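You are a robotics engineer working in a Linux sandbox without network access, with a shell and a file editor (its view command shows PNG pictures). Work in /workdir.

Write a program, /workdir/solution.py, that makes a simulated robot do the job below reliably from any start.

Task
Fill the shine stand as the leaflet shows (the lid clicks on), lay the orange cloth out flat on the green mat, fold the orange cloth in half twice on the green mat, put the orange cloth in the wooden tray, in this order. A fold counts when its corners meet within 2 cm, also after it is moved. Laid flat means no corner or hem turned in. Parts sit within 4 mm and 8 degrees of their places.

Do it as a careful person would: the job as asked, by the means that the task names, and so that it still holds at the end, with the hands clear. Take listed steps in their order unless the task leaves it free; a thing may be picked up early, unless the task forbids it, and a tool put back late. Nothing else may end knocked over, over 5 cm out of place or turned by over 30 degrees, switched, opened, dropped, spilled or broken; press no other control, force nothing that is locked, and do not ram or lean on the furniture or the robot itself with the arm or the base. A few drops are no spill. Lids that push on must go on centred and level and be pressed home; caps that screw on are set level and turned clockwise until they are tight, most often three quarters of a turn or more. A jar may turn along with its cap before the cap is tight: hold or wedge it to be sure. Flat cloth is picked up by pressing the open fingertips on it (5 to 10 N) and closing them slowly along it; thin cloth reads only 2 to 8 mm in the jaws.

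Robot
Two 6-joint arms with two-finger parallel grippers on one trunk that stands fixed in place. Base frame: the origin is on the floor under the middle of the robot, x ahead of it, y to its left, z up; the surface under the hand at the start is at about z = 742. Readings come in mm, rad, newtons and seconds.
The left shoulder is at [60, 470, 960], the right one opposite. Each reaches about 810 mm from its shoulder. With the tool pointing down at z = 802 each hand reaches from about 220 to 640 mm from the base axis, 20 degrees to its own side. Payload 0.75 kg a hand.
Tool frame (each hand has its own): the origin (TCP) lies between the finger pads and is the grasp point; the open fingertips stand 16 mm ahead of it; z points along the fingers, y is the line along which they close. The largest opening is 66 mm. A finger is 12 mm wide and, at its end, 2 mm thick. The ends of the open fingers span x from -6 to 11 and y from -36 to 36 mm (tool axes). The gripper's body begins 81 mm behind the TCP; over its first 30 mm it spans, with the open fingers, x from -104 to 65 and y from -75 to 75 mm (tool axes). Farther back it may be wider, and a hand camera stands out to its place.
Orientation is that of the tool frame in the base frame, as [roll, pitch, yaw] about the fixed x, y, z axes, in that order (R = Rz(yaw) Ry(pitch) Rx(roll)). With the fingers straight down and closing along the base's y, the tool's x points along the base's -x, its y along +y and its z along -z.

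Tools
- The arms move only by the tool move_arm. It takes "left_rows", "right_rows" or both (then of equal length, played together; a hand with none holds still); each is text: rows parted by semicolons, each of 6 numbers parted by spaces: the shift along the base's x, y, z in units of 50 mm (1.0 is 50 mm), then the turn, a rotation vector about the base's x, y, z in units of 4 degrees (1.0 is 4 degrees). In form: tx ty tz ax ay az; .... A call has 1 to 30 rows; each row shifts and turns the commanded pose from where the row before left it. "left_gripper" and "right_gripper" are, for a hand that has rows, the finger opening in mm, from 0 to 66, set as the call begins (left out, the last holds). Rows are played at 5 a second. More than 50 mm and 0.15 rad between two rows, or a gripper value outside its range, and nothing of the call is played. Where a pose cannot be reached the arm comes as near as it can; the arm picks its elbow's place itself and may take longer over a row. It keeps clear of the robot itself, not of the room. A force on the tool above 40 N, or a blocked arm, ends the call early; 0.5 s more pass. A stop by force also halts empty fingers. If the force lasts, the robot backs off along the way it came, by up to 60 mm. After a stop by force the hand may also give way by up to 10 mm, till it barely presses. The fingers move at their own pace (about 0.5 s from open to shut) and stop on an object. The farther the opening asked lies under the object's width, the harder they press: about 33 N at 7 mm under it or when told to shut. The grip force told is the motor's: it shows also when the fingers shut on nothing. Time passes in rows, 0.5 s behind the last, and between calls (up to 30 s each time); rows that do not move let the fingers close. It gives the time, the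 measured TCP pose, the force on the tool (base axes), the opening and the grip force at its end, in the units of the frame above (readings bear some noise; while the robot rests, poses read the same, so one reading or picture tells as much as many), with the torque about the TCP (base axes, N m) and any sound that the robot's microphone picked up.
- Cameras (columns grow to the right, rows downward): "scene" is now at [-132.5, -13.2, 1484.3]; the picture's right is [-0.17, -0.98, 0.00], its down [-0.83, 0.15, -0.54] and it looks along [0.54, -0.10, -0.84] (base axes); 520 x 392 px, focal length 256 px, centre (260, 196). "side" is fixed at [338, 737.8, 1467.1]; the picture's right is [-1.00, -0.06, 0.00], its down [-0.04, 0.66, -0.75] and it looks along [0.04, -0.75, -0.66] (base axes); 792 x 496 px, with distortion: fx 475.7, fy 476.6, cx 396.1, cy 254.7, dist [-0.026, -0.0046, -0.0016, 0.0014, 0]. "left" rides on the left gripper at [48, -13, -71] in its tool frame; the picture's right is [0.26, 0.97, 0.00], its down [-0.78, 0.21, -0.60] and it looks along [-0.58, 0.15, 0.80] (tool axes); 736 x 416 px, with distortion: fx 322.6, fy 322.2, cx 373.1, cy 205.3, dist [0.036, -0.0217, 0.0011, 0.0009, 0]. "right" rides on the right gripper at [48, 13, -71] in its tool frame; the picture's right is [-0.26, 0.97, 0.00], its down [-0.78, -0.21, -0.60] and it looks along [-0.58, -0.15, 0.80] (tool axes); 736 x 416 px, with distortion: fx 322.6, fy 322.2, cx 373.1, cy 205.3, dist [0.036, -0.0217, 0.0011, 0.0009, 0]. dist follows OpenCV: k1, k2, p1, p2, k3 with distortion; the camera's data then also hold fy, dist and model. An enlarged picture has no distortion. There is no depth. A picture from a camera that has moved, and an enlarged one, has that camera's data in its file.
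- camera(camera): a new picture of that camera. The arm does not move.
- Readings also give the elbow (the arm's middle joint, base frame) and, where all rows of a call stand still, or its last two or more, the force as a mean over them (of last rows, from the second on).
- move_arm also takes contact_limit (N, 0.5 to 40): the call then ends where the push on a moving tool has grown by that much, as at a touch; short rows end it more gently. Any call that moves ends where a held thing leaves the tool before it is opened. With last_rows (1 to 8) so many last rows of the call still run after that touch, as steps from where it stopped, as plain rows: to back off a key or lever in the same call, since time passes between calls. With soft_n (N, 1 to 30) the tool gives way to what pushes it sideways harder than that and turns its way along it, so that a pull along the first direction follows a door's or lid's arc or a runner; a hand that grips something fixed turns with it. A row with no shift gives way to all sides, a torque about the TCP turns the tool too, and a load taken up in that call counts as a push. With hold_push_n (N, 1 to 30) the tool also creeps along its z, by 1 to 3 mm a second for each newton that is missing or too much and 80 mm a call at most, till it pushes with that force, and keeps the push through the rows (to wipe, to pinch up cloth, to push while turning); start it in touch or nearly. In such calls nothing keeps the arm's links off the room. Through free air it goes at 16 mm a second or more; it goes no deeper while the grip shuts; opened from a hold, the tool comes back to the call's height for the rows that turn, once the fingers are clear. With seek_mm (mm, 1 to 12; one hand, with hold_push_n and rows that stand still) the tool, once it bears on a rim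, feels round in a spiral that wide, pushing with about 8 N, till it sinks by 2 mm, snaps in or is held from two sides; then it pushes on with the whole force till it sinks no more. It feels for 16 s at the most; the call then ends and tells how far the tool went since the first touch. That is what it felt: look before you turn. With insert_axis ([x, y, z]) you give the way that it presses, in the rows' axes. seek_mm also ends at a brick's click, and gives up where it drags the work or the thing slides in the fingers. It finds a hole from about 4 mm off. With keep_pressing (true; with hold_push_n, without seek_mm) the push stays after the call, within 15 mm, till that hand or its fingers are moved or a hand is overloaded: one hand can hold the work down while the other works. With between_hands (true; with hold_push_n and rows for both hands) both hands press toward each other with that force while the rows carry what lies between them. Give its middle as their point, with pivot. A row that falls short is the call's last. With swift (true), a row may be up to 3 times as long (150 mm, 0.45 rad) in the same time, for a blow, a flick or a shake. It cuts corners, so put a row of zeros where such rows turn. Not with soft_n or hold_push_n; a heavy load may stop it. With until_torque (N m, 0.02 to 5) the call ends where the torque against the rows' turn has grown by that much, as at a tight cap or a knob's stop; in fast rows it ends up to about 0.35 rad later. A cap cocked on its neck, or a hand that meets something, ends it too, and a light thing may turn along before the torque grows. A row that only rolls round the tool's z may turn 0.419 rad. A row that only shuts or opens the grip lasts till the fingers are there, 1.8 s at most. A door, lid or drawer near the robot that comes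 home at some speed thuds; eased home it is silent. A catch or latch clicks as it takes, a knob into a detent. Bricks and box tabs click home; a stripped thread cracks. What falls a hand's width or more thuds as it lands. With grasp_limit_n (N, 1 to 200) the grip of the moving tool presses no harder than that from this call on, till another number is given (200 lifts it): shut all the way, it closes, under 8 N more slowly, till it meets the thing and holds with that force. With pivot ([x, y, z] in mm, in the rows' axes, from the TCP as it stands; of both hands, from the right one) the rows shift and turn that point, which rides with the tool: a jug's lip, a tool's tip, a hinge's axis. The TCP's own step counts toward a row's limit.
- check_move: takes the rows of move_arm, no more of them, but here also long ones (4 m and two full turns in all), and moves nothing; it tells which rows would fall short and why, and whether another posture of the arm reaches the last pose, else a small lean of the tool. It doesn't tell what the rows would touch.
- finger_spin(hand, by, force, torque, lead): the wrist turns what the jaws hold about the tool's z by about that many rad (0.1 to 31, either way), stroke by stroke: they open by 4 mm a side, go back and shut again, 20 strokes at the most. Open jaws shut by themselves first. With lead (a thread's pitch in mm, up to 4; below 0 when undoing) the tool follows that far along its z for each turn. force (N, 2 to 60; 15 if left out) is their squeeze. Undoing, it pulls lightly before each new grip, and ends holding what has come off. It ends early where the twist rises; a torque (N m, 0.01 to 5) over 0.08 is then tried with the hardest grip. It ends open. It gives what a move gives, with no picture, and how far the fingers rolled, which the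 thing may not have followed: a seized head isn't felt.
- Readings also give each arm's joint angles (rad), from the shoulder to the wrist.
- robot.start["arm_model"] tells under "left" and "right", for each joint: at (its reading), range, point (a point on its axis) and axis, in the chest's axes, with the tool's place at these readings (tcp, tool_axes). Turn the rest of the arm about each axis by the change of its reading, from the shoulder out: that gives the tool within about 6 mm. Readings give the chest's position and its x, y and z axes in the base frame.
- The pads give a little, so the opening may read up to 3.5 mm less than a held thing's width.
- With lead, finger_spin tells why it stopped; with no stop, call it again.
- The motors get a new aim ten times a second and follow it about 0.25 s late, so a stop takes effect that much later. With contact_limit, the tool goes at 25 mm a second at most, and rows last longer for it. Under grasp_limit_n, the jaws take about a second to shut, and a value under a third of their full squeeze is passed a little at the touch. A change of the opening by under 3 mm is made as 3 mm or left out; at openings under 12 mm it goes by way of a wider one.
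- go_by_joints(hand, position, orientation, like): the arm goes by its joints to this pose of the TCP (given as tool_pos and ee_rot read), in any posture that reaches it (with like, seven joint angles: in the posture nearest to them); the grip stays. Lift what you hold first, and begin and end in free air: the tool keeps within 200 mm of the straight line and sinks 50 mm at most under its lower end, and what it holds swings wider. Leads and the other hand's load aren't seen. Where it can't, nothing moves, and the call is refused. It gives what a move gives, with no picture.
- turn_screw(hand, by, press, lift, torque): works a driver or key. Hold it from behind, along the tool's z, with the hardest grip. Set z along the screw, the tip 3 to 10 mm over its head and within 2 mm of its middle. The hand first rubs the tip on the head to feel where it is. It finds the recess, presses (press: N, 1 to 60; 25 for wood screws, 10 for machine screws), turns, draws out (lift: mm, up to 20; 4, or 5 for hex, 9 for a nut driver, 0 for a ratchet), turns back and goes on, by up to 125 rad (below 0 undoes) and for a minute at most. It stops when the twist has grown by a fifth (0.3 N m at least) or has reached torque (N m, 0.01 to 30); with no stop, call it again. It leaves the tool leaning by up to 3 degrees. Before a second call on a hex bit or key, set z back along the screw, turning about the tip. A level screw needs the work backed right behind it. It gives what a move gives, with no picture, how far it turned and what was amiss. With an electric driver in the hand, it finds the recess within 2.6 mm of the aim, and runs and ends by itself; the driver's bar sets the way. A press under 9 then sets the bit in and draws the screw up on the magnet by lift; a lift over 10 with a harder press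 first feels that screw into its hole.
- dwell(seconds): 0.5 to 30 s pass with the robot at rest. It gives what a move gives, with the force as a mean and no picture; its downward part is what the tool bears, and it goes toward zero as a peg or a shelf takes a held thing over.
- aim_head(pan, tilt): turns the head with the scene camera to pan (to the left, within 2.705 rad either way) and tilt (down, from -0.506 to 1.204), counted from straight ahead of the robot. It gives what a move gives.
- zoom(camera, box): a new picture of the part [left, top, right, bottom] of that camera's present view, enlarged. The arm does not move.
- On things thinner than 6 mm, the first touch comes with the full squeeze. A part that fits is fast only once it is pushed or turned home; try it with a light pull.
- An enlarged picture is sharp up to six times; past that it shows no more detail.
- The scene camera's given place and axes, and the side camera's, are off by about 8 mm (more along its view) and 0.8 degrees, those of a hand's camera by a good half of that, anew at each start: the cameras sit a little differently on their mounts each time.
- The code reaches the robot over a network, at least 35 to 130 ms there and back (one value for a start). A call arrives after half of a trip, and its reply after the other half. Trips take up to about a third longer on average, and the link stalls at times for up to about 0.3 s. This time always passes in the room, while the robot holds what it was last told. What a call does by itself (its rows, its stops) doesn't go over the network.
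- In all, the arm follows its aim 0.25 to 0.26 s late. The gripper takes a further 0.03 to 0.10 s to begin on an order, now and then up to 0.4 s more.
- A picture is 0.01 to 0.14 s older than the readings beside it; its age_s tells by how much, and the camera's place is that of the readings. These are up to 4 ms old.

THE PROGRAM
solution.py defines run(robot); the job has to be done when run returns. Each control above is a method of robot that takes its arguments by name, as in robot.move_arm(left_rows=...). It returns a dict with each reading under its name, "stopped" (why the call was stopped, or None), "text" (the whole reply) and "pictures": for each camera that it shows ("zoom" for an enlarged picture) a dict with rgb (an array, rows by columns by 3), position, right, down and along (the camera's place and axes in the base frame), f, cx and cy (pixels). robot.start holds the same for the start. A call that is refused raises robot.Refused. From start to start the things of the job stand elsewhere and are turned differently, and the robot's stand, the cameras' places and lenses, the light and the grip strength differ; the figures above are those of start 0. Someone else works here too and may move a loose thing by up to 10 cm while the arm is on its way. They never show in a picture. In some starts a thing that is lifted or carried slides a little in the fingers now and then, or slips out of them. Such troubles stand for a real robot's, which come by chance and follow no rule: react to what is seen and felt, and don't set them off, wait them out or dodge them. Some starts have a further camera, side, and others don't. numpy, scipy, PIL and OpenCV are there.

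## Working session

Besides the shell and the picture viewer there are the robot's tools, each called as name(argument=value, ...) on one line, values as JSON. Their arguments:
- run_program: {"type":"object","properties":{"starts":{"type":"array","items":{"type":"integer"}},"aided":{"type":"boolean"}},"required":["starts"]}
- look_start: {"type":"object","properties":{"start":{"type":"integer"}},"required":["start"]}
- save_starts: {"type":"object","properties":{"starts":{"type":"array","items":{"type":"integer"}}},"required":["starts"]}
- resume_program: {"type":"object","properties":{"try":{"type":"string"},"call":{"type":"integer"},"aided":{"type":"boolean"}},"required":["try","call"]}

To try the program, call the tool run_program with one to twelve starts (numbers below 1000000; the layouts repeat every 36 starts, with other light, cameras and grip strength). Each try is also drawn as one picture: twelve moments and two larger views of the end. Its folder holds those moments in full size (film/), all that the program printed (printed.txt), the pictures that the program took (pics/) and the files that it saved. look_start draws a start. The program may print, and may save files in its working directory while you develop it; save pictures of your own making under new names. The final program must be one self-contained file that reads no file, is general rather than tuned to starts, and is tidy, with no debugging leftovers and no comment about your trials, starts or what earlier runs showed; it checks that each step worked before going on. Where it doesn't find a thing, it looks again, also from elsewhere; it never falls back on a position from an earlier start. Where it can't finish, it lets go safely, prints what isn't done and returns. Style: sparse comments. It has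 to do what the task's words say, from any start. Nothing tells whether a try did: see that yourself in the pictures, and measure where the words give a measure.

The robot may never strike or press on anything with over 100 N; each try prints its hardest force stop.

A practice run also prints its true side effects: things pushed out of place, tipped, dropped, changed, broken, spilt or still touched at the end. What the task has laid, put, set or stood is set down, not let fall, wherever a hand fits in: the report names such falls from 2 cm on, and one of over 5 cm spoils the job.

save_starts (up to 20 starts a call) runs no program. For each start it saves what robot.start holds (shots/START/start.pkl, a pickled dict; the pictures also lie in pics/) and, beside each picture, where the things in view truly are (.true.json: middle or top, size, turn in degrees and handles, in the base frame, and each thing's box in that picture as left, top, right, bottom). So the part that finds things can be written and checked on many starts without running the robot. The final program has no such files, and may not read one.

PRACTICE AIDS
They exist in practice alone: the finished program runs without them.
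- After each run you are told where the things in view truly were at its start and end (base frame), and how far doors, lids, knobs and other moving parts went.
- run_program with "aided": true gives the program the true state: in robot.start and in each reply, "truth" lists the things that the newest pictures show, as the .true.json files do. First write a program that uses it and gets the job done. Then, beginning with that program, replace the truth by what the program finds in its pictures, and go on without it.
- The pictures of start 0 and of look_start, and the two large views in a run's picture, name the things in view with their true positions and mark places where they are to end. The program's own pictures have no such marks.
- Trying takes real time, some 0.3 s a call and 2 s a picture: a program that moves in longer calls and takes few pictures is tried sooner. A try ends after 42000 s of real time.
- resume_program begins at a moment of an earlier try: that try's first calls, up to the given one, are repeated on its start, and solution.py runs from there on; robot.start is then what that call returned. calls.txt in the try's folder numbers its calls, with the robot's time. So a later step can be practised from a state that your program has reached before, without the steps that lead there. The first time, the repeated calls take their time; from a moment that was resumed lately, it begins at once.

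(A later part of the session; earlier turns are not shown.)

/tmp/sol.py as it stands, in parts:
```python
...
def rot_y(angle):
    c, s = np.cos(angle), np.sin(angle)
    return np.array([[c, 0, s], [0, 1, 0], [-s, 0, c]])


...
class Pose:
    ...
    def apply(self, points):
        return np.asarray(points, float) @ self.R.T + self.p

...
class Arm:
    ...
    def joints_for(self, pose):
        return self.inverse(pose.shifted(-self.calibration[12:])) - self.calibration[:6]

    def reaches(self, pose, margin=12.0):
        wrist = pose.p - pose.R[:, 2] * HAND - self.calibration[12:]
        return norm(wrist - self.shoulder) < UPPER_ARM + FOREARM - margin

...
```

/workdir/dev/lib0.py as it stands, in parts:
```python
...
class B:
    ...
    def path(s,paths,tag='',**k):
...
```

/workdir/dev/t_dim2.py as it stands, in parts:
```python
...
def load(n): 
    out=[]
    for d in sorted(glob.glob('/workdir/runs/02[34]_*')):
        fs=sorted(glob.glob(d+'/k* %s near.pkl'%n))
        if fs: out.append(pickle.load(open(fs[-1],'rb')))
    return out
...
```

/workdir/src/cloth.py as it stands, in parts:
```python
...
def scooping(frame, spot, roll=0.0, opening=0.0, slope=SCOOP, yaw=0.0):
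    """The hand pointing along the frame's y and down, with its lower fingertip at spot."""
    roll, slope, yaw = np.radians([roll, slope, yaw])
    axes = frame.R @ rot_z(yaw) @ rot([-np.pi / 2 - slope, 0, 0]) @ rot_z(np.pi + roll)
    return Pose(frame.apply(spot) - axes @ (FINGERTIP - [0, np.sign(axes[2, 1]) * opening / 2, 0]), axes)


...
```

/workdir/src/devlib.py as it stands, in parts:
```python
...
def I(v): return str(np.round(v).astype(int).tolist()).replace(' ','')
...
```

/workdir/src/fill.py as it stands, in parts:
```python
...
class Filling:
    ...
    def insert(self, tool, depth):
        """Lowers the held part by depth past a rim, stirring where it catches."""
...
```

View /workdir/runs/076_start0/film.png

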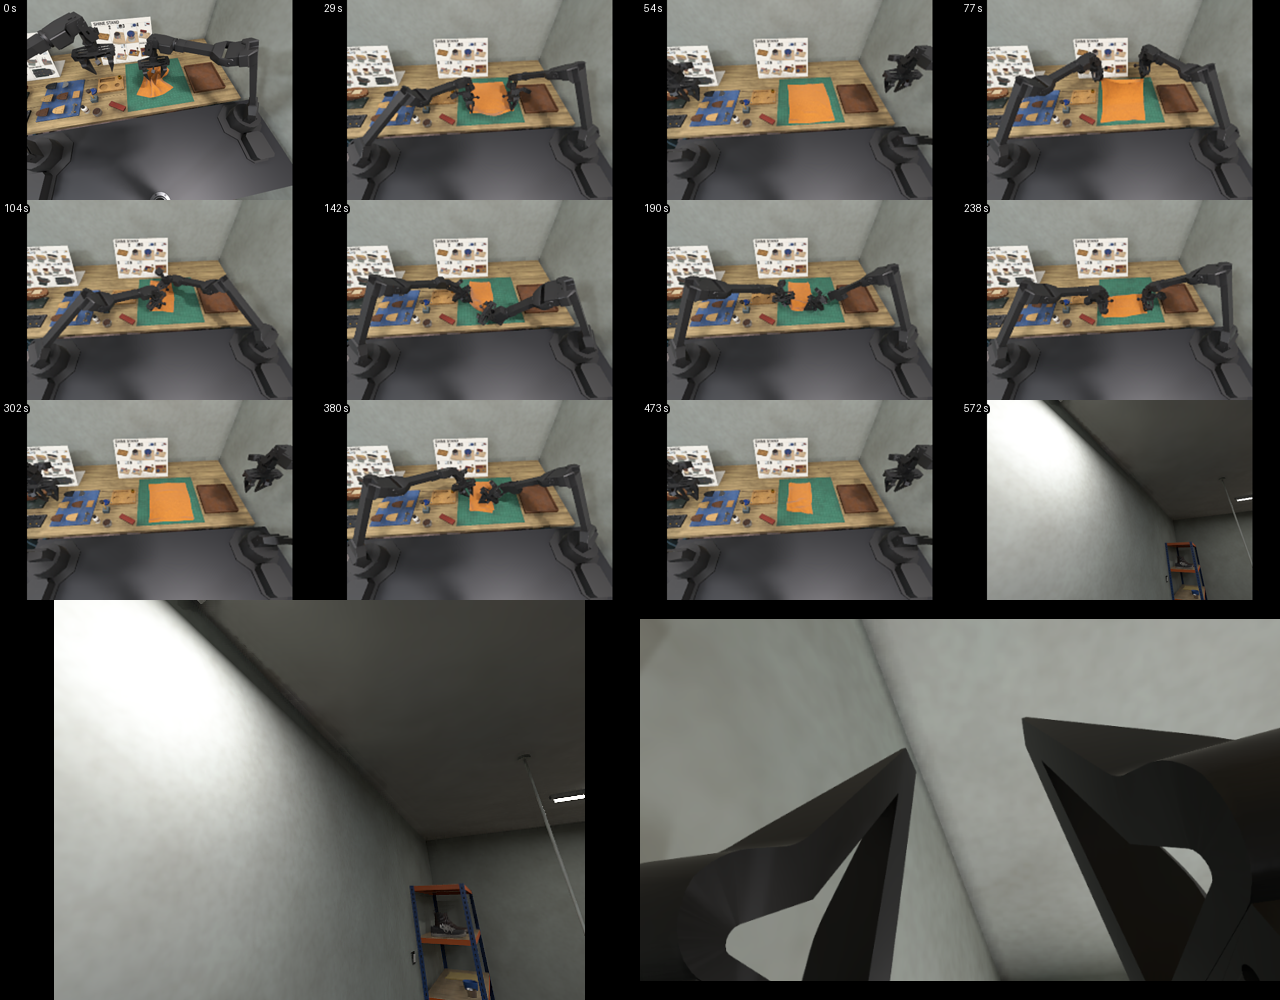

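```bash
cd /workdir && cat dev/dry.py; cd tmp; python3 - <<'E'
import sys,glob,pickle; sys.path.insert(0,'/workdir/src')
from cloth import *
rig,ex=pickle.load(open('/workdir/cache/0.pkl','rb')); L,R=rig.arms
print(np.degrees(R.limits).round().T)
for a in rig.arms: a.calibration=np.zeros(15)
def q(a,p,c):
    a.cocked=c; return I(np.degrees(a.joints_for(p)))+('' if a.reaches(p) else '!')
for cy in (-135,-235):
  C=Pose([370,cy,MAT_Z]); print('corner y',cy)
  for n,args in dict(pin=([32,108,3],0,0,44,0),pre=([-14,10,40],5,66,34,-45),entry=([-16,115,8],50,66,38,-66),t1=([32,109,8],50,66,38,-66),t2=([38,34,7],0,66,36,-55),t3=([26,29,6],0,66,40,0)).items():
    p=scooping(C,*args); print(n,q(R,p,True),q(R,p,False))
  for yaw in (0,-30,-55):
    p=scooping(C,[26,29,6],0,0,40,yaw)
    print('yaw',yaw)
    for ang in (0,30,60,90,120):
        r=Pose(C.apply([-20+ang,30,min(20+ang*1.5,130)]),rot_y(np.radians(ang))@p.R); print('   ',ang,r.R[:,2].round(2),q(R,r,True),q(R,r,False))
E
```

```text
"kinematic dry run of Folding steps"
import sys,pickle; sys.path.insert(0,'/workdir/src')
import cloth,devlib
from cloth import *
from scipy.spatial import cKDTree
np.set_printoptions(precision=2)
B=Solid(Pose([-120,0,0]),(300,700),0,870)
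class Poly(ClothShape):
    def __init__(s,pts):
        p=np.array([at_height(q,MAT_Z) for q in pts]+[at_height(pts[0],MAT_Z)]); run=np.r_[0,np.cumsum(norm(np.diff(p,axis=0)))]
        s.edge=np.stack([np.interp(np.arange(0,run[-1]),run,c) for c in p.T],-1); s.centre=s.edge.mean(0); s.area=1e9; s.corners=s.extremes(); s.view=type('V',(),dict(pose=Pose([-132,-13,1484])))
    def still_in(s,*a): return True
    def creases(s,*a): return 0
def setup(path='047_start2/turn',verbose=False):
    rig,ex=pickle.load(open('/workdir/runs/%s.pkl'%path,'rb')); mat=ex['mat']; virtual_stand(mat); n=[0]
    def play(self,paths,grip=None,**k):
        n[0]+=1; out=[]; line=[f for f in __import__('inspect').stack() if f.frame.f_locals.get('self').__class__.__name__=='Folding'][0].lineno
        for a,ps in paths.items():
            if grip is not None: a.opening=max(3,grip[a] if isinstance(grip,dict) else grip)
            q=np.array([a.joints_for(p) for p in [a.aim]+ps]); m=np.minimum(q-a.limits[:,0],a.limits[:,1]-q).min(0)
            span=max(norm(p.p-p.R[:,2]*HAND-a.shoulder-a.calibration[12:]) for p in ps)
            if m.min()<.03 or verbose: out.append('%s j%d margin %.2f'%(a.side,m.argmin()+1,m.min()))
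            if np.abs(q[:,4]).min()<.25: out.append('%s singular %.2f'%(a.side,np.abs(q[:,4]).min()))
            if np.abs(np.diff(q,axis=0)).max()>.4: out.append('%s step %.2f'%(a.side,np.abs(np.diff(q,axis=0)).max()))
            if span>597: out.append('%s span %.0f'%(a.side,span))
        c=[]
        for i in range(len(ps)):
            l,r=[(paths[a][i] if a in paths else a.aim).apply(hand_points(a.opening)) for a in self.arms]; b=np.r_[l,r]
            c.append([cKDTree(l).query(r,distance_upper_bound=99)[0].min(),B.distance(b).min(),min(S.distance(b).min() for S in VS),b[:,2].min()-MAT_Z])
        for name,v,lim in zip(('gap','body','stand','low'),np.min(c,0),(8,0,20,-3)):
            if v<lim or verbose: out.append('%s %.0f'%(name,v))
        if np.min(c,0)[2]<20:
            k=np.argmin([S.distance(b).min() for S in VS]); q=b[VS[k].distance(b).argmin()]; out.append('solid %d at %s tool %s tip %s'%(k,I(q),I((paths[self.left][-1] if self.left in paths else self.left.aim).local(q)),I((paths[self.left][-1] if self.left in paths else self.left.aim).apply(FINGERTIP))))
        if out: print('line',line,*out,sep='  ')
        for a,ps in paths.items(): a.aim=ps[-1]; a.joints=a.joints_for(ps[-1])
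        return True
    def jump(self,a,pose,cocked=False): a.cocked=cocked; a.aim=pose; a.joints=a.joints_for(pose); return play(self,{a:[pose]})
    Rig.play=play; Rig.jump=jump; Rig.head_view=lambda *a:None
    for k in ('note','snap','st','log','sidesnap','keep','hide_arm'): setattr(cloth,k,lambda *a,**k:None)
    cloth.true_corners=lambda f:f.right.pose.apply(np.tile([3,0,-18.],(4,1)))
    Folding.dev=lambda *a,**k:None
    return Folding(rig,mat,VS)
def rect(x,y,w,h): return Poly([(x,y),(x+w,y),(x+w,y+h),(x,y+h)])
if __name__=='__main__':
    P.update(eval('dict(%s)'%(sys.argv[1:] or [''])[0]))
    for mx in P.get('mx',(445,545)):
      for my in P.get('my',(-100,-150,-200)):
        print('MAT',mx,my); f=setup(verbose=P.get('v')); f.mat=Pose([mx,my,MAT_Z]); virtual_stand(f.mat); y=my+np.interp(mx,[445,495,545],[-65,-35,0])
        f.see=lambda p=None,r=0,h=0:{110:rect(384,y+16,300,160),130:rect(374,y+6,300,160) if h!=3 else rect(418,min(y+12,my-25)-25,150,175),230:rect(376,y,305,175),170:rect(418,y,155,178),150:rect(418,min(y+12,my-25)-25,150,175)}.get(r)
        f.turn(rect(277,min(-60,my+50)-150,175,300))
        f.fold_again(rect(376,y,305,175))
        f.find_tray=lambda:f.mat@Pose([-30,-350,0]); f.face_tray(rect(418,min(y+12,my-25)-25,155,178)); f.stow(rect(min(mx-30,460)-89,min(-45,my+120)-77,178,155))
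[[-175. -104.    2. -175. -105. -175.]
 [ 175.   70.  178.  175.  126.  175.]]
corner y -135
pin [40,46,94,-99,-34,151] [40,46,94,81,34,-29]
pre [51,25,133,8,-34,91] [51,25,133,-172,34,-89]
entry [66,40,109,72,-34,101] [66,40,109,-108,34,-79]
t1 [60,41,105,68,-30,99] [60,41,105,-112,30,-81]
t2 [51,35,118,28,-29,75] [51,35,118,-152,29,-105]
t3 [33,38,107,-92,-40,138] [33,38,107,88,40,-42]
yaw 0
    0 [ 0.   0.8 -0.6] [36,38,117,-78,-39,123] [36,38,117,102,39,-57]
    30 [-0.3  0.8 -0.6] [29,41,98,-110,-61,175] [29,41,98,70,61,-5]
    60 [-0.6  0.8 -0.3] [25,51,77,-112,-87,-153] [25,51,77,68,87,27]
    90 [-0.6  0.8 -0. ] [23,65,57,-99,-105,-123] [23,65,57,81,105,57]
    120 [-0.6  0.8  0.3] [22,78,43,-80,-111,-93] [22,78,43,100,111,87]
yaw -30
    0 [ 0.4  0.7 -0.6] [47,34,127,-18,-32,98] [47,34,127,162,32,-82]
    30 [ 0.   0.7 -0.8] [36,30,110,-107,-34,-163] [36,30,110,73,34,17]
    60 [-0.4  0.7 -0.7] [29,39,85,-125,-68,-126] [29,39,85,55,68,54]
    90 [-0.6  0.7 -0.4] [25,58,56,-119,-97,-99] [25,58,56,61,97,81]
    120 [-0.8  0.7 -0. ] [23,87,12,-95,-115,-58]! [23,87,12,85,115,122]!
yaw -55
    0 [ 0.6  0.4 -0.6] [59,35,125,36,-33,75] [59,35,125,-144,33,-105]
    30 [ 0.2  0.4 -0.9] [45,27,111,-148,-17,-101] [45,27,111,32,17,79]
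    60 [-0.2  0.4 -0.9] [35,35,83,-146,-62,-92] [35,35,83,34,62,88]
    90 [-0.6  0.4 -0.6] [29,59,45,-135,-102,-75] [29,59,45,45,102,105]
    120 [-0.9  0.4 -0.2] [25,82,12,-109,-125,-45]! [25,82,12,71,125,135]!
corner y -235
pin [29,40,109,-96,-39,136] [29,40,109,84,39,-44]
pre [34,20,147,-13,-43,99] [34,20,147,167,43,-81]
entry [58,32,129,47,-38,123] [58,32,129,-133,38,-57]
t1 [51,34,124,40,-33,122] [51,34,124,-140,33,-58]
t2 [39,30,134,5,-38,88] [39,30,134,-175,38,-92]
t3 [19,34,118,-96,-47,128] [19,34,118,84,47,-52]
yaw 0
    0 [ 0.   0.8 -0.6] [21,34,128,-85,-46,114] [21,34,128,95,46,-66]
    30 [-0.3  0.8 -0.6] [16,37,108,-116,-66,166] [16,37,108,64,66,-14]
    60 [-0.6  0.8 -0.3] [14,46,87,-119,-92,-162] [14,46,87,61,92,18]
    90 [-0.6  0.8 -0. ] [12,59,70,-108,-111,-133] [12,59,70,72,111,47]
    120 [-0.6  0.8  0.3] [12,71,59,-90,-120,-102] [12,71,59,90,120,78]
yaw -30
    0 [ 0.4  0.7 -0.6] [32,31,140,-32,-42,96] [32,31,140,148,42,-84]
    30 [ 0.   0.7 -0.8] [23,25,122,-107,-40,-177] [23,25,122,73,40,3]
    60 [-0.4  0.7 -0.7] [17,33,97,-129,-72,-136] [17,33,97,51,72,44]
    90 [-0.6  0.7 -0.4] [15,51,71,-125,-101,-110] [15,51,71,55,101,70]
    120 [-0.8  0.7 -0. ] [13,71,44,-107,-121,-79] [13,71,44,73,121,101]
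yaw -55
    0 [ 0.6  0.4 -0.6] [47,31,142,14,-43,88] [47,31,142,-166,43,-92]
    30 [ 0.2  0.4 -0.9] [33,19,126,-123,-17,-137] [33,19,126,57,17,43]
    60 [-0.2  0.4 -0.9] [24,28,98,-146,-62,-105] [24,28,98,34,62,75]
    90 [-0.6  0.4 -0.6] [19,48,65,-140,-100,-89] [19,48,65,40,100,91]
    120 [-0.9  0.4 -0.2] [17,83,12,-112,-133,-49]! [17,83,12,68,133,131]!
```

```bash
cd /workdir && for r in $(ls runs | cut -d_ -f1 | sort -u | tail -45); do x=$(for d in runs/${r}_*; do grep -m1 "RESULT f1" $d/log.txt 2>/dev/null | sed -E 's/.*\[\[/(/; s/\], \[/|/; s/\]\]/)/; s/ //g'; done | tr '\n' ' '); [ -n "$x" ] && echo "$r $x"; done; ls dev
```

```text
036 (0,-9,2|-4,-12,0) (3,-24,2|21,-11,14) (4,-8,2|-8,-6,2) (5,-5,2|-3,-9,0) (6,-8,2|-13,-2,3) (-3,-12,0|-2,-15,0) (-6,-20,1|2,-20,1) (0,-14,1|3,-16,0) (14,-10,2|13,-15,-5) (3,-7,2|-3,-11,0) 
037 (2,-17,4|-3,-12,0) (4,-10,2|-5,-8,1) (1,-18,1|3,-13,3) (4,-10,2|-4,-9,0) (2,-8,2|-1,-15,0) (6,-8,2|-2,-10,0) 
038 (6,-6,3|-5,-7,0) (-5,-7,0|-9,-8,2) (4,-9,2|-5,-7,0) (8,-4,2|-3,-9,0) (0,-10,2|-3,-9,0) 
039 (4,-9,2|-3,-9,0) (10,-8,3|8,-9,6) (-1,-7,1|-8,-7,0) (8,-9,4|-3,-9,0) (8,-7,4|-2,-12,0) (9,-7,3|1,-8,2) 
040 (8,-9,2|4,-8,2) (5,-9,2|-2,-8,0) (3,-11,3|-2,-9,0) (11,-6,3|3,-10,2) (11,-10,12|-7,-5,0) (7,-16,2|6,-11,2) (7,-18,3|5,-6,3) (8,-9,3|-3,-8,0) (5,-8,3|-3,-11,0) (5,-7,2|0,-8,1) (5,-4,2|0,-9,1) 
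047 (8,-10,2|7,-10,1) (13,-4,4|1,-6,2) (7,-10,2|6,-9,1) (5,-9,3|1,-8,1) (7,-8,2|5,-11,2) (11,-7,2|2,-9,1) 
054 (9,-12,2|9,-11,2) (11,-5,2|2,-6,2) (8,-6,2|1,-10,1) (5,-9,2|7,-9,3) (-5,-13,0|-3,-12,0) (12,-8,2|3,-8,1) (-5,-13,1|13,-10,12) (10,-4,2|4,-7,1) 
065 (2,-10,2|1,-10,1) (5,-8,2|7,-3,3) (2,-9,2|0,-11,1) (4,-14,2|-8,-4,0) (3,-10,2|3,-13,2) (4,-9,2|-2,-10,0) (3,-8,2|8,-11,0) (4,-4,2|-2,-10,0) 
066 (2,-8,2|1,-12,1) (5,-5,2|0,-5,2) (3,-10,2|1,-10,1) (1,-12,2|-9,-3,3) (3,-9,2|-3,-11,0) (-3,-14,0|0,-14,1) (-13,-6,3|-11,-4,0) (9,-8,2|4,-18,-1) 
069 (3,-10,2|0,-12,1) (8,-6,2|-3,-7,0) (-3,-7,0|-2,-10,0) (3,-11,8|-19,-1,0) (1,-12,2|4,-13,2) (0,-7,2|-2,-6,1) (4,-11,2|4,-13,1) (4,-7,2|-2,-11,0) 
070 (-1,-10,1|-1,-9,0) (-2,-4,1|-4,-9,0) (14,-9,13|0,-6,2) (-1,-11,1|-13,-1,0) (2,-10,2|4,-12,2) (2,-11,2|4,-10,2) (3,-7,2|0,-10,1) (0,-9,1|2,-11,1) (9,-2,6|-10,-3,0) (-1,-6,1|-2,-12,1) 
071 (1,-8,2|-2,-11,0) (3,-7,2|-2,-11,0) (-2,-8,1|1,-13,0) (0,-6,2|-1,-11,0) (-5,-10,0|6,-14,2) (-4,-11,0|3,-12,1) (3,-7,11|-11,-7,0) (-3,-9,0|2,-13,1) (0,-9,1|0,-12,0) (4,-7,2|0,-14,0) 
072 (-1,-10,0|4,-16,0) (1,-12,2|5,-12,0) (0,-10,1|0,-12,0) (-4,-11,0|2,-14,1) (0,-10,1|0,-14,0) (-3,-10,0|4,-14,1) (2,-9,2|3,-13,0) 
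073 (-6,-9,0|-5,-13,0) (-3,-9,0|-4,-11,-1) (-5,-10,0|0,-14,0) (-4,-9,0|-5,-11,0) (-5,-7,0|-6,-9,-1) (-3,-8,-1|-4,-11,-1) (-5,-6,0|-3,-11,0) (-3,-9,0|-2,-11,0) (0,-11,1|4,-12,1) (-2,-7,0|-5,-10,0) 
074 (-5,-6,0|-3,-11,0) (-5,-9,0|-5,-11,0) (-5,-9,0|-7,-10,0) (-5,-11,0|3,-13,0) (-4,-9,0|-4,-10,0) (-7,-11,0|-2,-12,0) (-5,-11,0|-8,-12,-1) (-4,-12,1|-4,-12,4) (-6,-8,0|-8,-13,0) 
076 (-4,-14,0|9,-18,0) (-3,-10,0|1,-12,1) (-1,-7,0|-4,-11,0) (5,-10,5|-2,-10,0) (1,-8,2|-5,-9,0) (-6,-8,0|-2,-12,0) (2,-11,2|2,-12,0) (-2,-12,0|3,-15,1) (-3,-9,0|-3,-12,0) (-2,-9,0|-6,-9,-1) (-1,-9,1|3,-14,2) (-4,-10,0|-3,-12,0) 
__pycache__
a1.py
a2.py
a3.py
a4.py
a5.py
a6.py
a7.py
a8.py
a9.py
ab.py
build.py
carve.py
chk.py
cloth_064.py
cloth_066.py
cloth_069.py
cloth_070.py
cloth_071.py
cloth_072.py
cloth_073.py
cloth_074.py
cloth_d2.py
cloth_flip.py
cloth_m2.py
data.py
dry.py
ed.py
edge3d.py
fill019.py
fill024.py
flatfeat.py
full.py
full_cloth.py
grid.py
kin.py
lib0.py
logs.sh
loss.py
mont.py
offcal.py
oldexp
pair_old.py
rake.py
reach1.py
rep.py
res_stow.py
show.sh
solution_075.py
sum.sh
survey017.py
t_br.py
t_cal.py
t_col.py
t_dim.py
t_dim2.py
t_f.py
t_f1.py
t_k.py
t_low.py
t_pair.py
t_s.py
trace.py
tray016.py
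vis.py
```

```bash
cd /workdir && ls -l --time-style=full-iso dev/cloth_*.py | awk '{print $7,$9}' | sort; grep -n "hem_frame(\*ends)" dev/cloth_*.py | cut -c1-170; grep -n "^P = " dev/cloth_0*.py | cut -c1-120; sed -n '/def fold_again/,/def fold(/p' dev/cloth_flip.py | grep -v "# DEV" | head -70; for r in $(ls runs | cut -d_ -f1 | sort -u | tail -40); do x=$(for d in runs/${r}_*; do grep -m1 "RESULT f2" $d/log.txt 2>/dev/null | awk '{print $6}'; done | tr '\n' ' '); echo "$r $(ls -ld --time-style=+%H:%M runs/${r}_* | head -1 | awk '{print $6}') $x"; done
```

```text
00:46:41.409843516 dev/cloth_064.py
02:24:27.402828401 dev/cloth_066.py
03:54:15.910918133 dev/cloth_069.py
04:48:26.632299979 dev/cloth_070.py
05:14:13.738702668 dev/cloth_071.py
06:23:41.698515490 dev/cloth_072.py
07:06:58.093805509 dev/cloth_073.py
07:44:00.154299098 dev/cloth_074.py
18:41:12.727270458 dev/cloth_d2.py
20:00:36.087617571 dev/cloth_m2.py
22:52:00.256863694 dev/cloth_flip.py
dev/cloth_064.py:144:        frame = hem_frame(*ends) @ Pose([-P['over'], P['dy'], 0], rot_z(np.radians(P['turn'])))
dev/cloth_066.py:144:        frame = hem_frame(*ends) @ Pose([-P['over'], P['dy'], 0], rot_z(np.radians(P['turn'])))
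dev/cloth_069.py:144:        frame = hem_frame(*ends) @ Pose([-P['over'], P['dy'], 0], rot_z(np.radians(P['turn'])))
dev/cloth_070.py:154:        frame = hem_frame(*ends) @ Pose([-P['over'], P['dy'], 0], rot_z(np.radians(P['turn'])))
dev/cloth_071.py:157:        frame = hem_frame(*ends) @ Pose([-P['over'], P['dy'], 0], rot_z(np.radians(P['turn'])))
dev/cloth_072.py:216:        frame = hem_frame(*ends) @ Pose([-P['over'], P['dy'], 0], rot_z(np.radians(P['turn'])))
dev/cloth_073.py:231:        frame = hem_frame(*ends) @ Pose([-P['over'], P['dy'], 0], rot_z(np.radians(P['turn'])))
dev/cloth_074.py:251:        frame = hem_frame(*ends) @ Pose([-P['over'], P['dy'], 0], rot_z(np.radians(P['turn'])))
dev/cloth_d2.py:135:        hem.fold_over(hem_frame(*ends) @ Pose([-P['over'], P['dy'], 0], rot_z(np.radians(P['turn']))), CLOTH_LENGTH / 2, P['roll1'], 3)
dev/cloth_flip.py:144:        frame = hem_frame(*ends) @ Pose([-P['over'], P['dy'], 0], rot_z(np.radians(P['turn'])))
dev/cloth_064.py:12:P = dict(dy=-12, turn=-0.3, over=5, roll1=35, k=0, second=(245, 90), o=56, deep=27, x=24, yaw=-74, r
dev/cloth_066.py:12:P = dict(dy=-12, turn=-0.3, over=5, roll1=35, k=0, second=(245, 90), o=56, deep=25, x=25, yaw=-64, r
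dev/cloth_069.py:12:P = dict(dy=-12, turn=-0.3, over=5, roll1=35, k=0, second=(245, 90), o=56, deep=25, x=25, yaw=-64, r
dev/cloth_070.py:12:P = dict(dy=-12, turn=-0.3, over=5, roll1=35, k=0, second=(245, 90), o=56, deep=25, x=25, yaw=-64, r
dev/cloth_071.py:12:P = dict(dy=-12, turn=1.3, over=5, o=56, deep=25, x=27, yaw=-64, roll=35, lx=32, bite=19, extra=8, e
dev/cloth_072.py:13:P = dict(dy=-13.5, turn=1.3, over=5, o=56, deep=25, x=26, yaw=-66, roll=50, lx=32, bite=19, pull=6, 
dev/cloth_073.py:13:P = dict(dy=-11.5, turn=1.8, over=9, deep=29, x=26, yaw=-66, roll=50, lx=32, bite=19, pull=6, hold=1
dev/cloth_074.py:13:P = dict(dy=-11.5, turn=1.3, over=11, ls=52, lunder=19, deep=29, x=26, yaw=-66, roll=50, lx=32, bite
    def fold_again(self, shape):
        """Turns the near half over onto the far one."""
        rig, left, right = self.rig, self.left, self.right
        near = shape.extremes()[1].p
        corner, span, aside, deep = self.take_end(shape)
        span -= deep + 8

        def both(frame, x, z, roll):
            c, s = np.cos(np.radians(roll)), np.sin(np.radians(roll))
            return {left: self.pinching(frame, [x + 6 * c, span, max(z - 10 * s, 21)], 0, -roll / 14),
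                    right: scooping(frame, [x, 0, z], roll, 0, SCOOP - 31 * s * s)}

        def hanging(frame, x, z, roll, lean=0):
            return {**both(frame, x, z, roll), left: self.pinching(frame, [x, span, z - 10 * np.sin(np.radians(roll))], lean)}

        if P['flip']:
            start = Pose([min(self.mat.p[0] - 165, 360), near[1] + 12, MAT_Z], corner.R)
            carry(rig, both(corner @ Pose([0, 26, 0]), 10, 50, 15), both(start, -5, 135, 55), both(start, -20, P['tow'], 75), step=18)
            carry(rig, both(start, -32, 135, 80), step=15, rest=1)
            laid = self.see(start.apply([150, 0, 0]), 110, 3)
            goal = self.place = laid.square_corner(corner, (1, -1)); note(self, 'apex', laid, goal)
            place, roll = goal @ Pose([P['px'] - aside, deep + P['py'], 0]), 170
            r = 152 - aside
            carry(rig, both(place, -r, r - 4, 90), both(place, -0.55 * r, 0.78 * r, 115), both(place, -0.27 * r, 0.52 * r, 140),
                  both(place, -0.09 * r, 0.29 * r, 158), both(place, -3, 20, 170), step=15)
            go(rig, {left: left.aim}, grip=26)
            go(rig, *({left: self.pinching(place, [x, span, z], 0, -12)} for x, z in ((10, 19), (22, 14), (32, 12), (32, 70))), step=8, free=False)
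        else:
            start = Pose([min(self.mat.p[0] - 110, 370), near[1] + 12, MAT_Z], corner.R)
            hang, half = 300 - aside, 150
            carry(rig, hanging(corner @ Pose([0, 26, 0]), 40, 60, 30), hanging(start, 90, 200, 75), hanging(start, 80, hang + 35, 90), step=25)
            carry(rig, hanging(start, -85, hang + 40, 90), step=30, rest=5)
            carry(rig, hanging(start, -85, hang + 24, 90), hanging(start, 33, hang - 25, 90), hanging(start, half + 8, hang - half + 12, 90), step=25, rest=2)
            laid = self.see(start.apply([30, 30, 0]), 120, 3)
            goal = self.place = laid.square_corner(corner, (-1, -1)); note(self, 'apex', laid, goal)
            place, roll = goal @ Pose([aside - P['px'], deep + P['py'], 0]), 10
            r = 152 - aside
            carry(rig, hanging(place, 0.55 * r, 0.78 * r, 65), hanging(place, 0.27 * r, 0.52 * r, 40, 17),
                  hanging(place, 0.09 * r, 0.29 * r, 22, 35), hanging(place, 3, 20, 10, 35), step=15)
            go(rig, {left: left.aim}, grip=44)
            go(rig, {left: left.aim.shifted(-70 * left.aim.R[:, 2])}, step=12)
        rig.park(left)
        rig.settle({right: scooping(place, [0, 0, 14], roll)}, 1.0, 3)
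        go(rig, {right: scooping(place, [0, 0, 14], roll, 14)}, grip=14)
        go(rig, {right: scooping(place, [0, -45, 16], roll, 14)}, step=6)
        go(rig, {right: scooping(place, [0, -70, 100], roll, 14)})
        rig.park()
        return self.see(goal.apply([-75 if P['flip'] else 75, 85, 0]), 170, 6)
037 16:43 33 96 43 164 42 23 
038 17:02 
039 17:12 
040 17:52 3d 3d 3d 3d 3d 3d 3d 3d 3d 3d 3d 
041 17:58 
042 18:16 
043 18:47 
044 19:06 
045 19:19 
046 19:48 
047 20:16 
048 20:22 
049 20:38 
050 20:44 
051 20:58 
052 21:04 
053 21:14 24 
054 21:40 36 180 159 44 86 
055 22:16 3d 
056 22:25 3d 
057 22:34 3d 
058 22:47 3d 
059 23:39 13 
060 23:49 21 
061 00:03 54 
062 00:16 148 
063 00:33 61 
064 00:41 53 
065 01:26 42 73 46 62 40 55 
066 02:20 17 17 15 22 13 18 38 61 
067 02:48 
068 02:52 
069 03:20 15 16 26 20 191 12 15 
070 04:17 18 33 36 14 19 18 20 134 51 21 
071 05:09 19 18 27 24 19 28 16 12 
072 05:49 17 18 18 19 13 16 15 
073 06:52 13 18 16 16 13 25 23 17 20 16 
074 07:29 20 44 13 19 12 19 21 18 49 
075 08:25 
076 09:02 15 16 21 21 16 17 16 12 16 17 32 
```

```bash
cd /workdir && for d in runs/05[3-9]_* runs/060_*; do echo "== $d"; grep -E "RESULT f2|^NOTE (apex|turn)|TEXT [0-9]|STOP|TROUBLE|TR held" $d/log.txt | cut -c1-200 | head -7; done; grep -n "^P = " dev/cloth_flip.py dev/cloth_d2.py| cut -c1-200; for r in 02 03; do for d in runs/${r}[0-9]_*; do x=$(grep -m1 -iE "f1|fold1" $d/log.txt 2>/dev/null | cut -c1-110); [ -n "$x" ] && echo "${d#runs/} $x"; done; done | head -24
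```

```text
== runs/053_start2
NOTE apex FL,FR,NR,NL [[-138,26,149],[-2,15,1],[6,18,2],[-133,27,141]] seen 
RESULT f2 xy 21 3d 24 [[10,-43,12],[16,-26,1],[23,-27,2],[7,-37,9]]
== runs/054_start1
NOTE turn FL,FR,NR,NL [[-72,-22,1],[220,-52,1],[233,-43,2],[-59,-13,3]] seen 
TR held [3,-8] [[-4,-1,18],[-1,-1,9]]
NOTE apex FL,FR,NR,NL [[-166,-33,142],[-11,-12,1],[-2,-2,2],[-166,-26,141]] seen 
RESULT f2 xy 30 3d 36 [[14,-29,20],[-11,-12,1],[0,-8,1],[12,-22,10]]
== runs/054_start12
NOTE turn FL,FR,NR,NL [[-168,23,1],[125,17,1],[131,20,2],[-163,35,3]] seen 
TR held [10,4] [[-3,-24,7],[-6,-1,-4]]
NOTE apex FL,FR,NR,NL [[-188,169,16],[-22,12,1],[-10,-1,1],[-150,39,134]] seen 
RESULT f2 xy 179 3d 180 [[-112,127,18],[-7,10,1],[7,-7,1],[-4,7,18]]
== runs/054_start15
NOTE turn FL,FR,NR,NL [[-121,3,1],[169,-15,1],[180,-13,1],[-114,12,3]] seen 
TR held [2,-5] [[-16,-13,-6],[-22,6,-12]]
NOTE apex FL,FR,NR,NL [[-161,166,28],[-19,8,1],[-4,-4,1],[-145,41,117]] seen 
RESULT f2 xy 158 3d 159 [[-115,80,14],[-6,3,1],[14,-12,1],[10,1,32]]
== runs/054_start2
NOTE turn FL,FR,NR,NL [[-123,-20,1],[168,-46,1],[179,-39,3],[-113,-15,3]] seen 
TR held [5,-8] [[1,-2,17],[-1,-1,7]]
NOTE apex FL,FR,NR,NL [[-178,-33,146],[-20,-16,1],[-10,-7,3],[-176,-25,141]] seen 
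RESULT f2 xy 34 3d 44 [[7,-28,30],[-25,-17,1],[-14,-15,1],[5,-20,20]]
== runs/054_start4
NOTE turn FL,FR,NR,NL [[-124,-23,1],[169,-25,1],[182,-31,1],[-110,-29,1]] seen 
TR held [-1,-6] [[-7,-8,-9],[-20,-10,-8]]
TROUBLE fold_again the cloth slipped out of the fingers
TROUBLE the cloth slipped out of the fingers
== runs/054_start5
NOTE turn FL,FR,NR,NL [[-175,0,1],[118,-11,1],[127,-8,1],[-166,12,3]] seen 
TR held [13,8] [[12,0,14],[18,11,-3]]
NOTE apex FL,FR,NR,NL [[-161,-10,150],[-8,-7,1],[0,-2,1],[-150,12,60]] seen 
RESULT f2 xy 86 3d 86 [[-2,-7,8],[-12,-8,1],[-4,-6,1],[-67,50,4]]
== runs/054_start7
NOTE turn FL,FR,NR,NL [[-72,-5,1],[219,-32,1],[229,-33,1],[-61,-13,1]] seen 
TR held [-1,-1] [[-20,-26,9],[-30,-8,-3]]
TROUBLE fold_again the cloth slipped out of the fingers
TROUBLE the cloth slipped out of the fingers
== runs/054_start8
NOTE turn FL,FR,NR,NL [[-133,24,1],[159,6,1],[168,10,1],[-127,34,3]] seen 
TR held [57,-7] [[51,-8,-13],[40,-1,-17]]
TROUBLE fold_again the cloth slipped out of the fingers
TROUBLE the cloth slipped out of the fingers
== runs/055_start2
TR held [13,-3] [[-18,-13,19],[-3,-2,4]]
NOTE apex FL,FR,NR,NL [[-209,135,20],[-18,-2,1],[-5,4,3],[-168,16,134]] seen 
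RESULT f2 1 xy 175 3d 177 [[-122,125,22],[-18,-3,1],[-4,-5,1],[-2,12,15]]
== runs/056_start15
TR held [51,16] [[42,-7,9],[34,-3,10]]
NOTE apex FL,FR,NR,NL [[173,9,120],[6,-1,3],[1,0,1],[198,17,142]] seen 
RESULT f2 0 xy 25 3d 26 [[13,3,4],[3,-1,3],[-2,1,2],[22,7,11]]
== runs/057_start8
TR held [26,18] [[24,-3,17],[22,0,10]]
NOTE apex FL,FR,NR,NL [[176,-7,161],[2,0,3],[-2,2,1],[179,-4,154]] seen 
RESULT f2 0 xy 13 3d 13 [[-3,2,2],[6,-1,2],[2,1,1],[1,11,6]]
== runs/058_start12
TR held [22,-14] [[6,0,11],[17,1,-21]]
NOTE apex FL,FR,NR,NL [[-156,10,143],[-16,-3,1],[-10,-1,2],[-165,42,145]] seen 
RESULT f2 1 xy 39 3d 41 [[-13,4,17],[-14,-5,1],[-9,-8,2],[-1,30,14]]
== runs/059_start1
TR held [32,24] [[26,-6,17],[17,-1,12]]
NOTE apex FL,FR,NR,NL [[128,37,141],[13,-2,2],[22,-5,3],[138,41,140]] seen 
RESULT f2 xy 13 3d 13 [[5,-6,3],[7,-4,2],[17,-6,1],[15,3,6]]
== runs/060_start2
TR held [13,32] [[10,-4,29],[1,0,24]]
NOTE apex FL,FR,NR,NL [[136,-1,153],[2,14,3],[11,1,7],[146,4,152]] seen 
RESULT f2 xy 21 3d 21 [[-2,-7,1],[1,14,2],[11,-1,2],[4,1,4]]
dev/cloth_flip.py:12:P = dict(dy=-12, turn=-1, over=4, roll1=35, k=0, second=(245, 90), o=50, deep=23, x=22, flip=0, yaw=-72, lx=30, ly=18, lz=54, tilt=24, enter=50, tow=185, px=0, py=6)
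dev/cloth_d2.py:11:P = dict(dy=-16, turn=-1, over=3, roll1=35, near=20, far=20, over2=-10, dy2=0, roll2=30, bite2=36, z2=6, turn2=0, depth=352, sweep=0, roll=-5, force=7, rows=2, o3=30, roll3=-8, forc
022_start0   down 24 l -0.6 -1.4 1.5 F1 -2 2 o65.9
023_start1   rim 51 l -0.0 0.1 0.0 F1 0 1 o52.9
023_start10   seated 80 l -0.1 0.3 1.4 F1 -2 6 o34.0
023_start11   seated 30 l -1.3 -0.3 0.8 F1 -1 12 o51.1
023_start12   down 18 l -0.5 0.4 0.2 F1 -2 2 o65.9
023_start13   over 27 l 0.8 -0.1 1.6 F1 -1 -1 o50.9
023_start2   rim 79 l 0.2 -0.8 -0.2 F1 0 2 o34.0
023_start3   over 26 l -0.2 0.6 -0.1 F1 0 -2 o51.0
023_start4   down 18 l -0.6 -0.5 1.3 F1 -1 2 o66.0
023_start5   over 57 l -1.6 1.9 -2.2 F1 0 1 o53.0
023_start6   seated 38 l -0.8 -1.1 0.7 F1 -1 7 o51.3
023_start8   seated 53 l -0.9 1.3 0.9 F1 0 8 o52.7
023_start9   rim 40 l 0.2 -0.1 1.0 F1 -1 1 o51.1
024_start12   shut 112 l 0.6 0.5 -0.4 F1 -2 6 o29.9
024_start15   down 4.9 52 l 0.7 -0.2 -0.6 F1 -1 1 o51.0
024_start16   pressed 23 86 l -0.9 1.0 -2.2 F1 0 24 o0.0
024_start17   shut 43 l -0.2 0.5 -0.7 F1 -2 6 o51.0
024_start39   shut 42 l 0.7 -1.3 0.0 F1 0 4 o51.0
024_start5   down 3.3 51 l -0.1 0.3 -0.2 F1 0 1 o53.0
024_start6   down 3.8 54 l 0.8 0.1 0.3 F1 0 2 o52.9
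025_start16   shut 19 l -0.4 -0.7 0.8 F1 1 5 o51.0
025_start39   stir 140 l -0.5 -0.3 -0.4 F10 -4 -3 o51.0
026_start1 fold1hang 31 TRUE [[83, 133, 32], [82, -160, 18], [81, -181, 20], [79, 117, 30]] 0.1 937.0 sides [293.3  21.1 
026_start2 lift 13 l 4.0 0.1 1.6 F1 -3 -2 o2.4 r -0.8 2.1 0.7 F0 0 -3 o2.4
```

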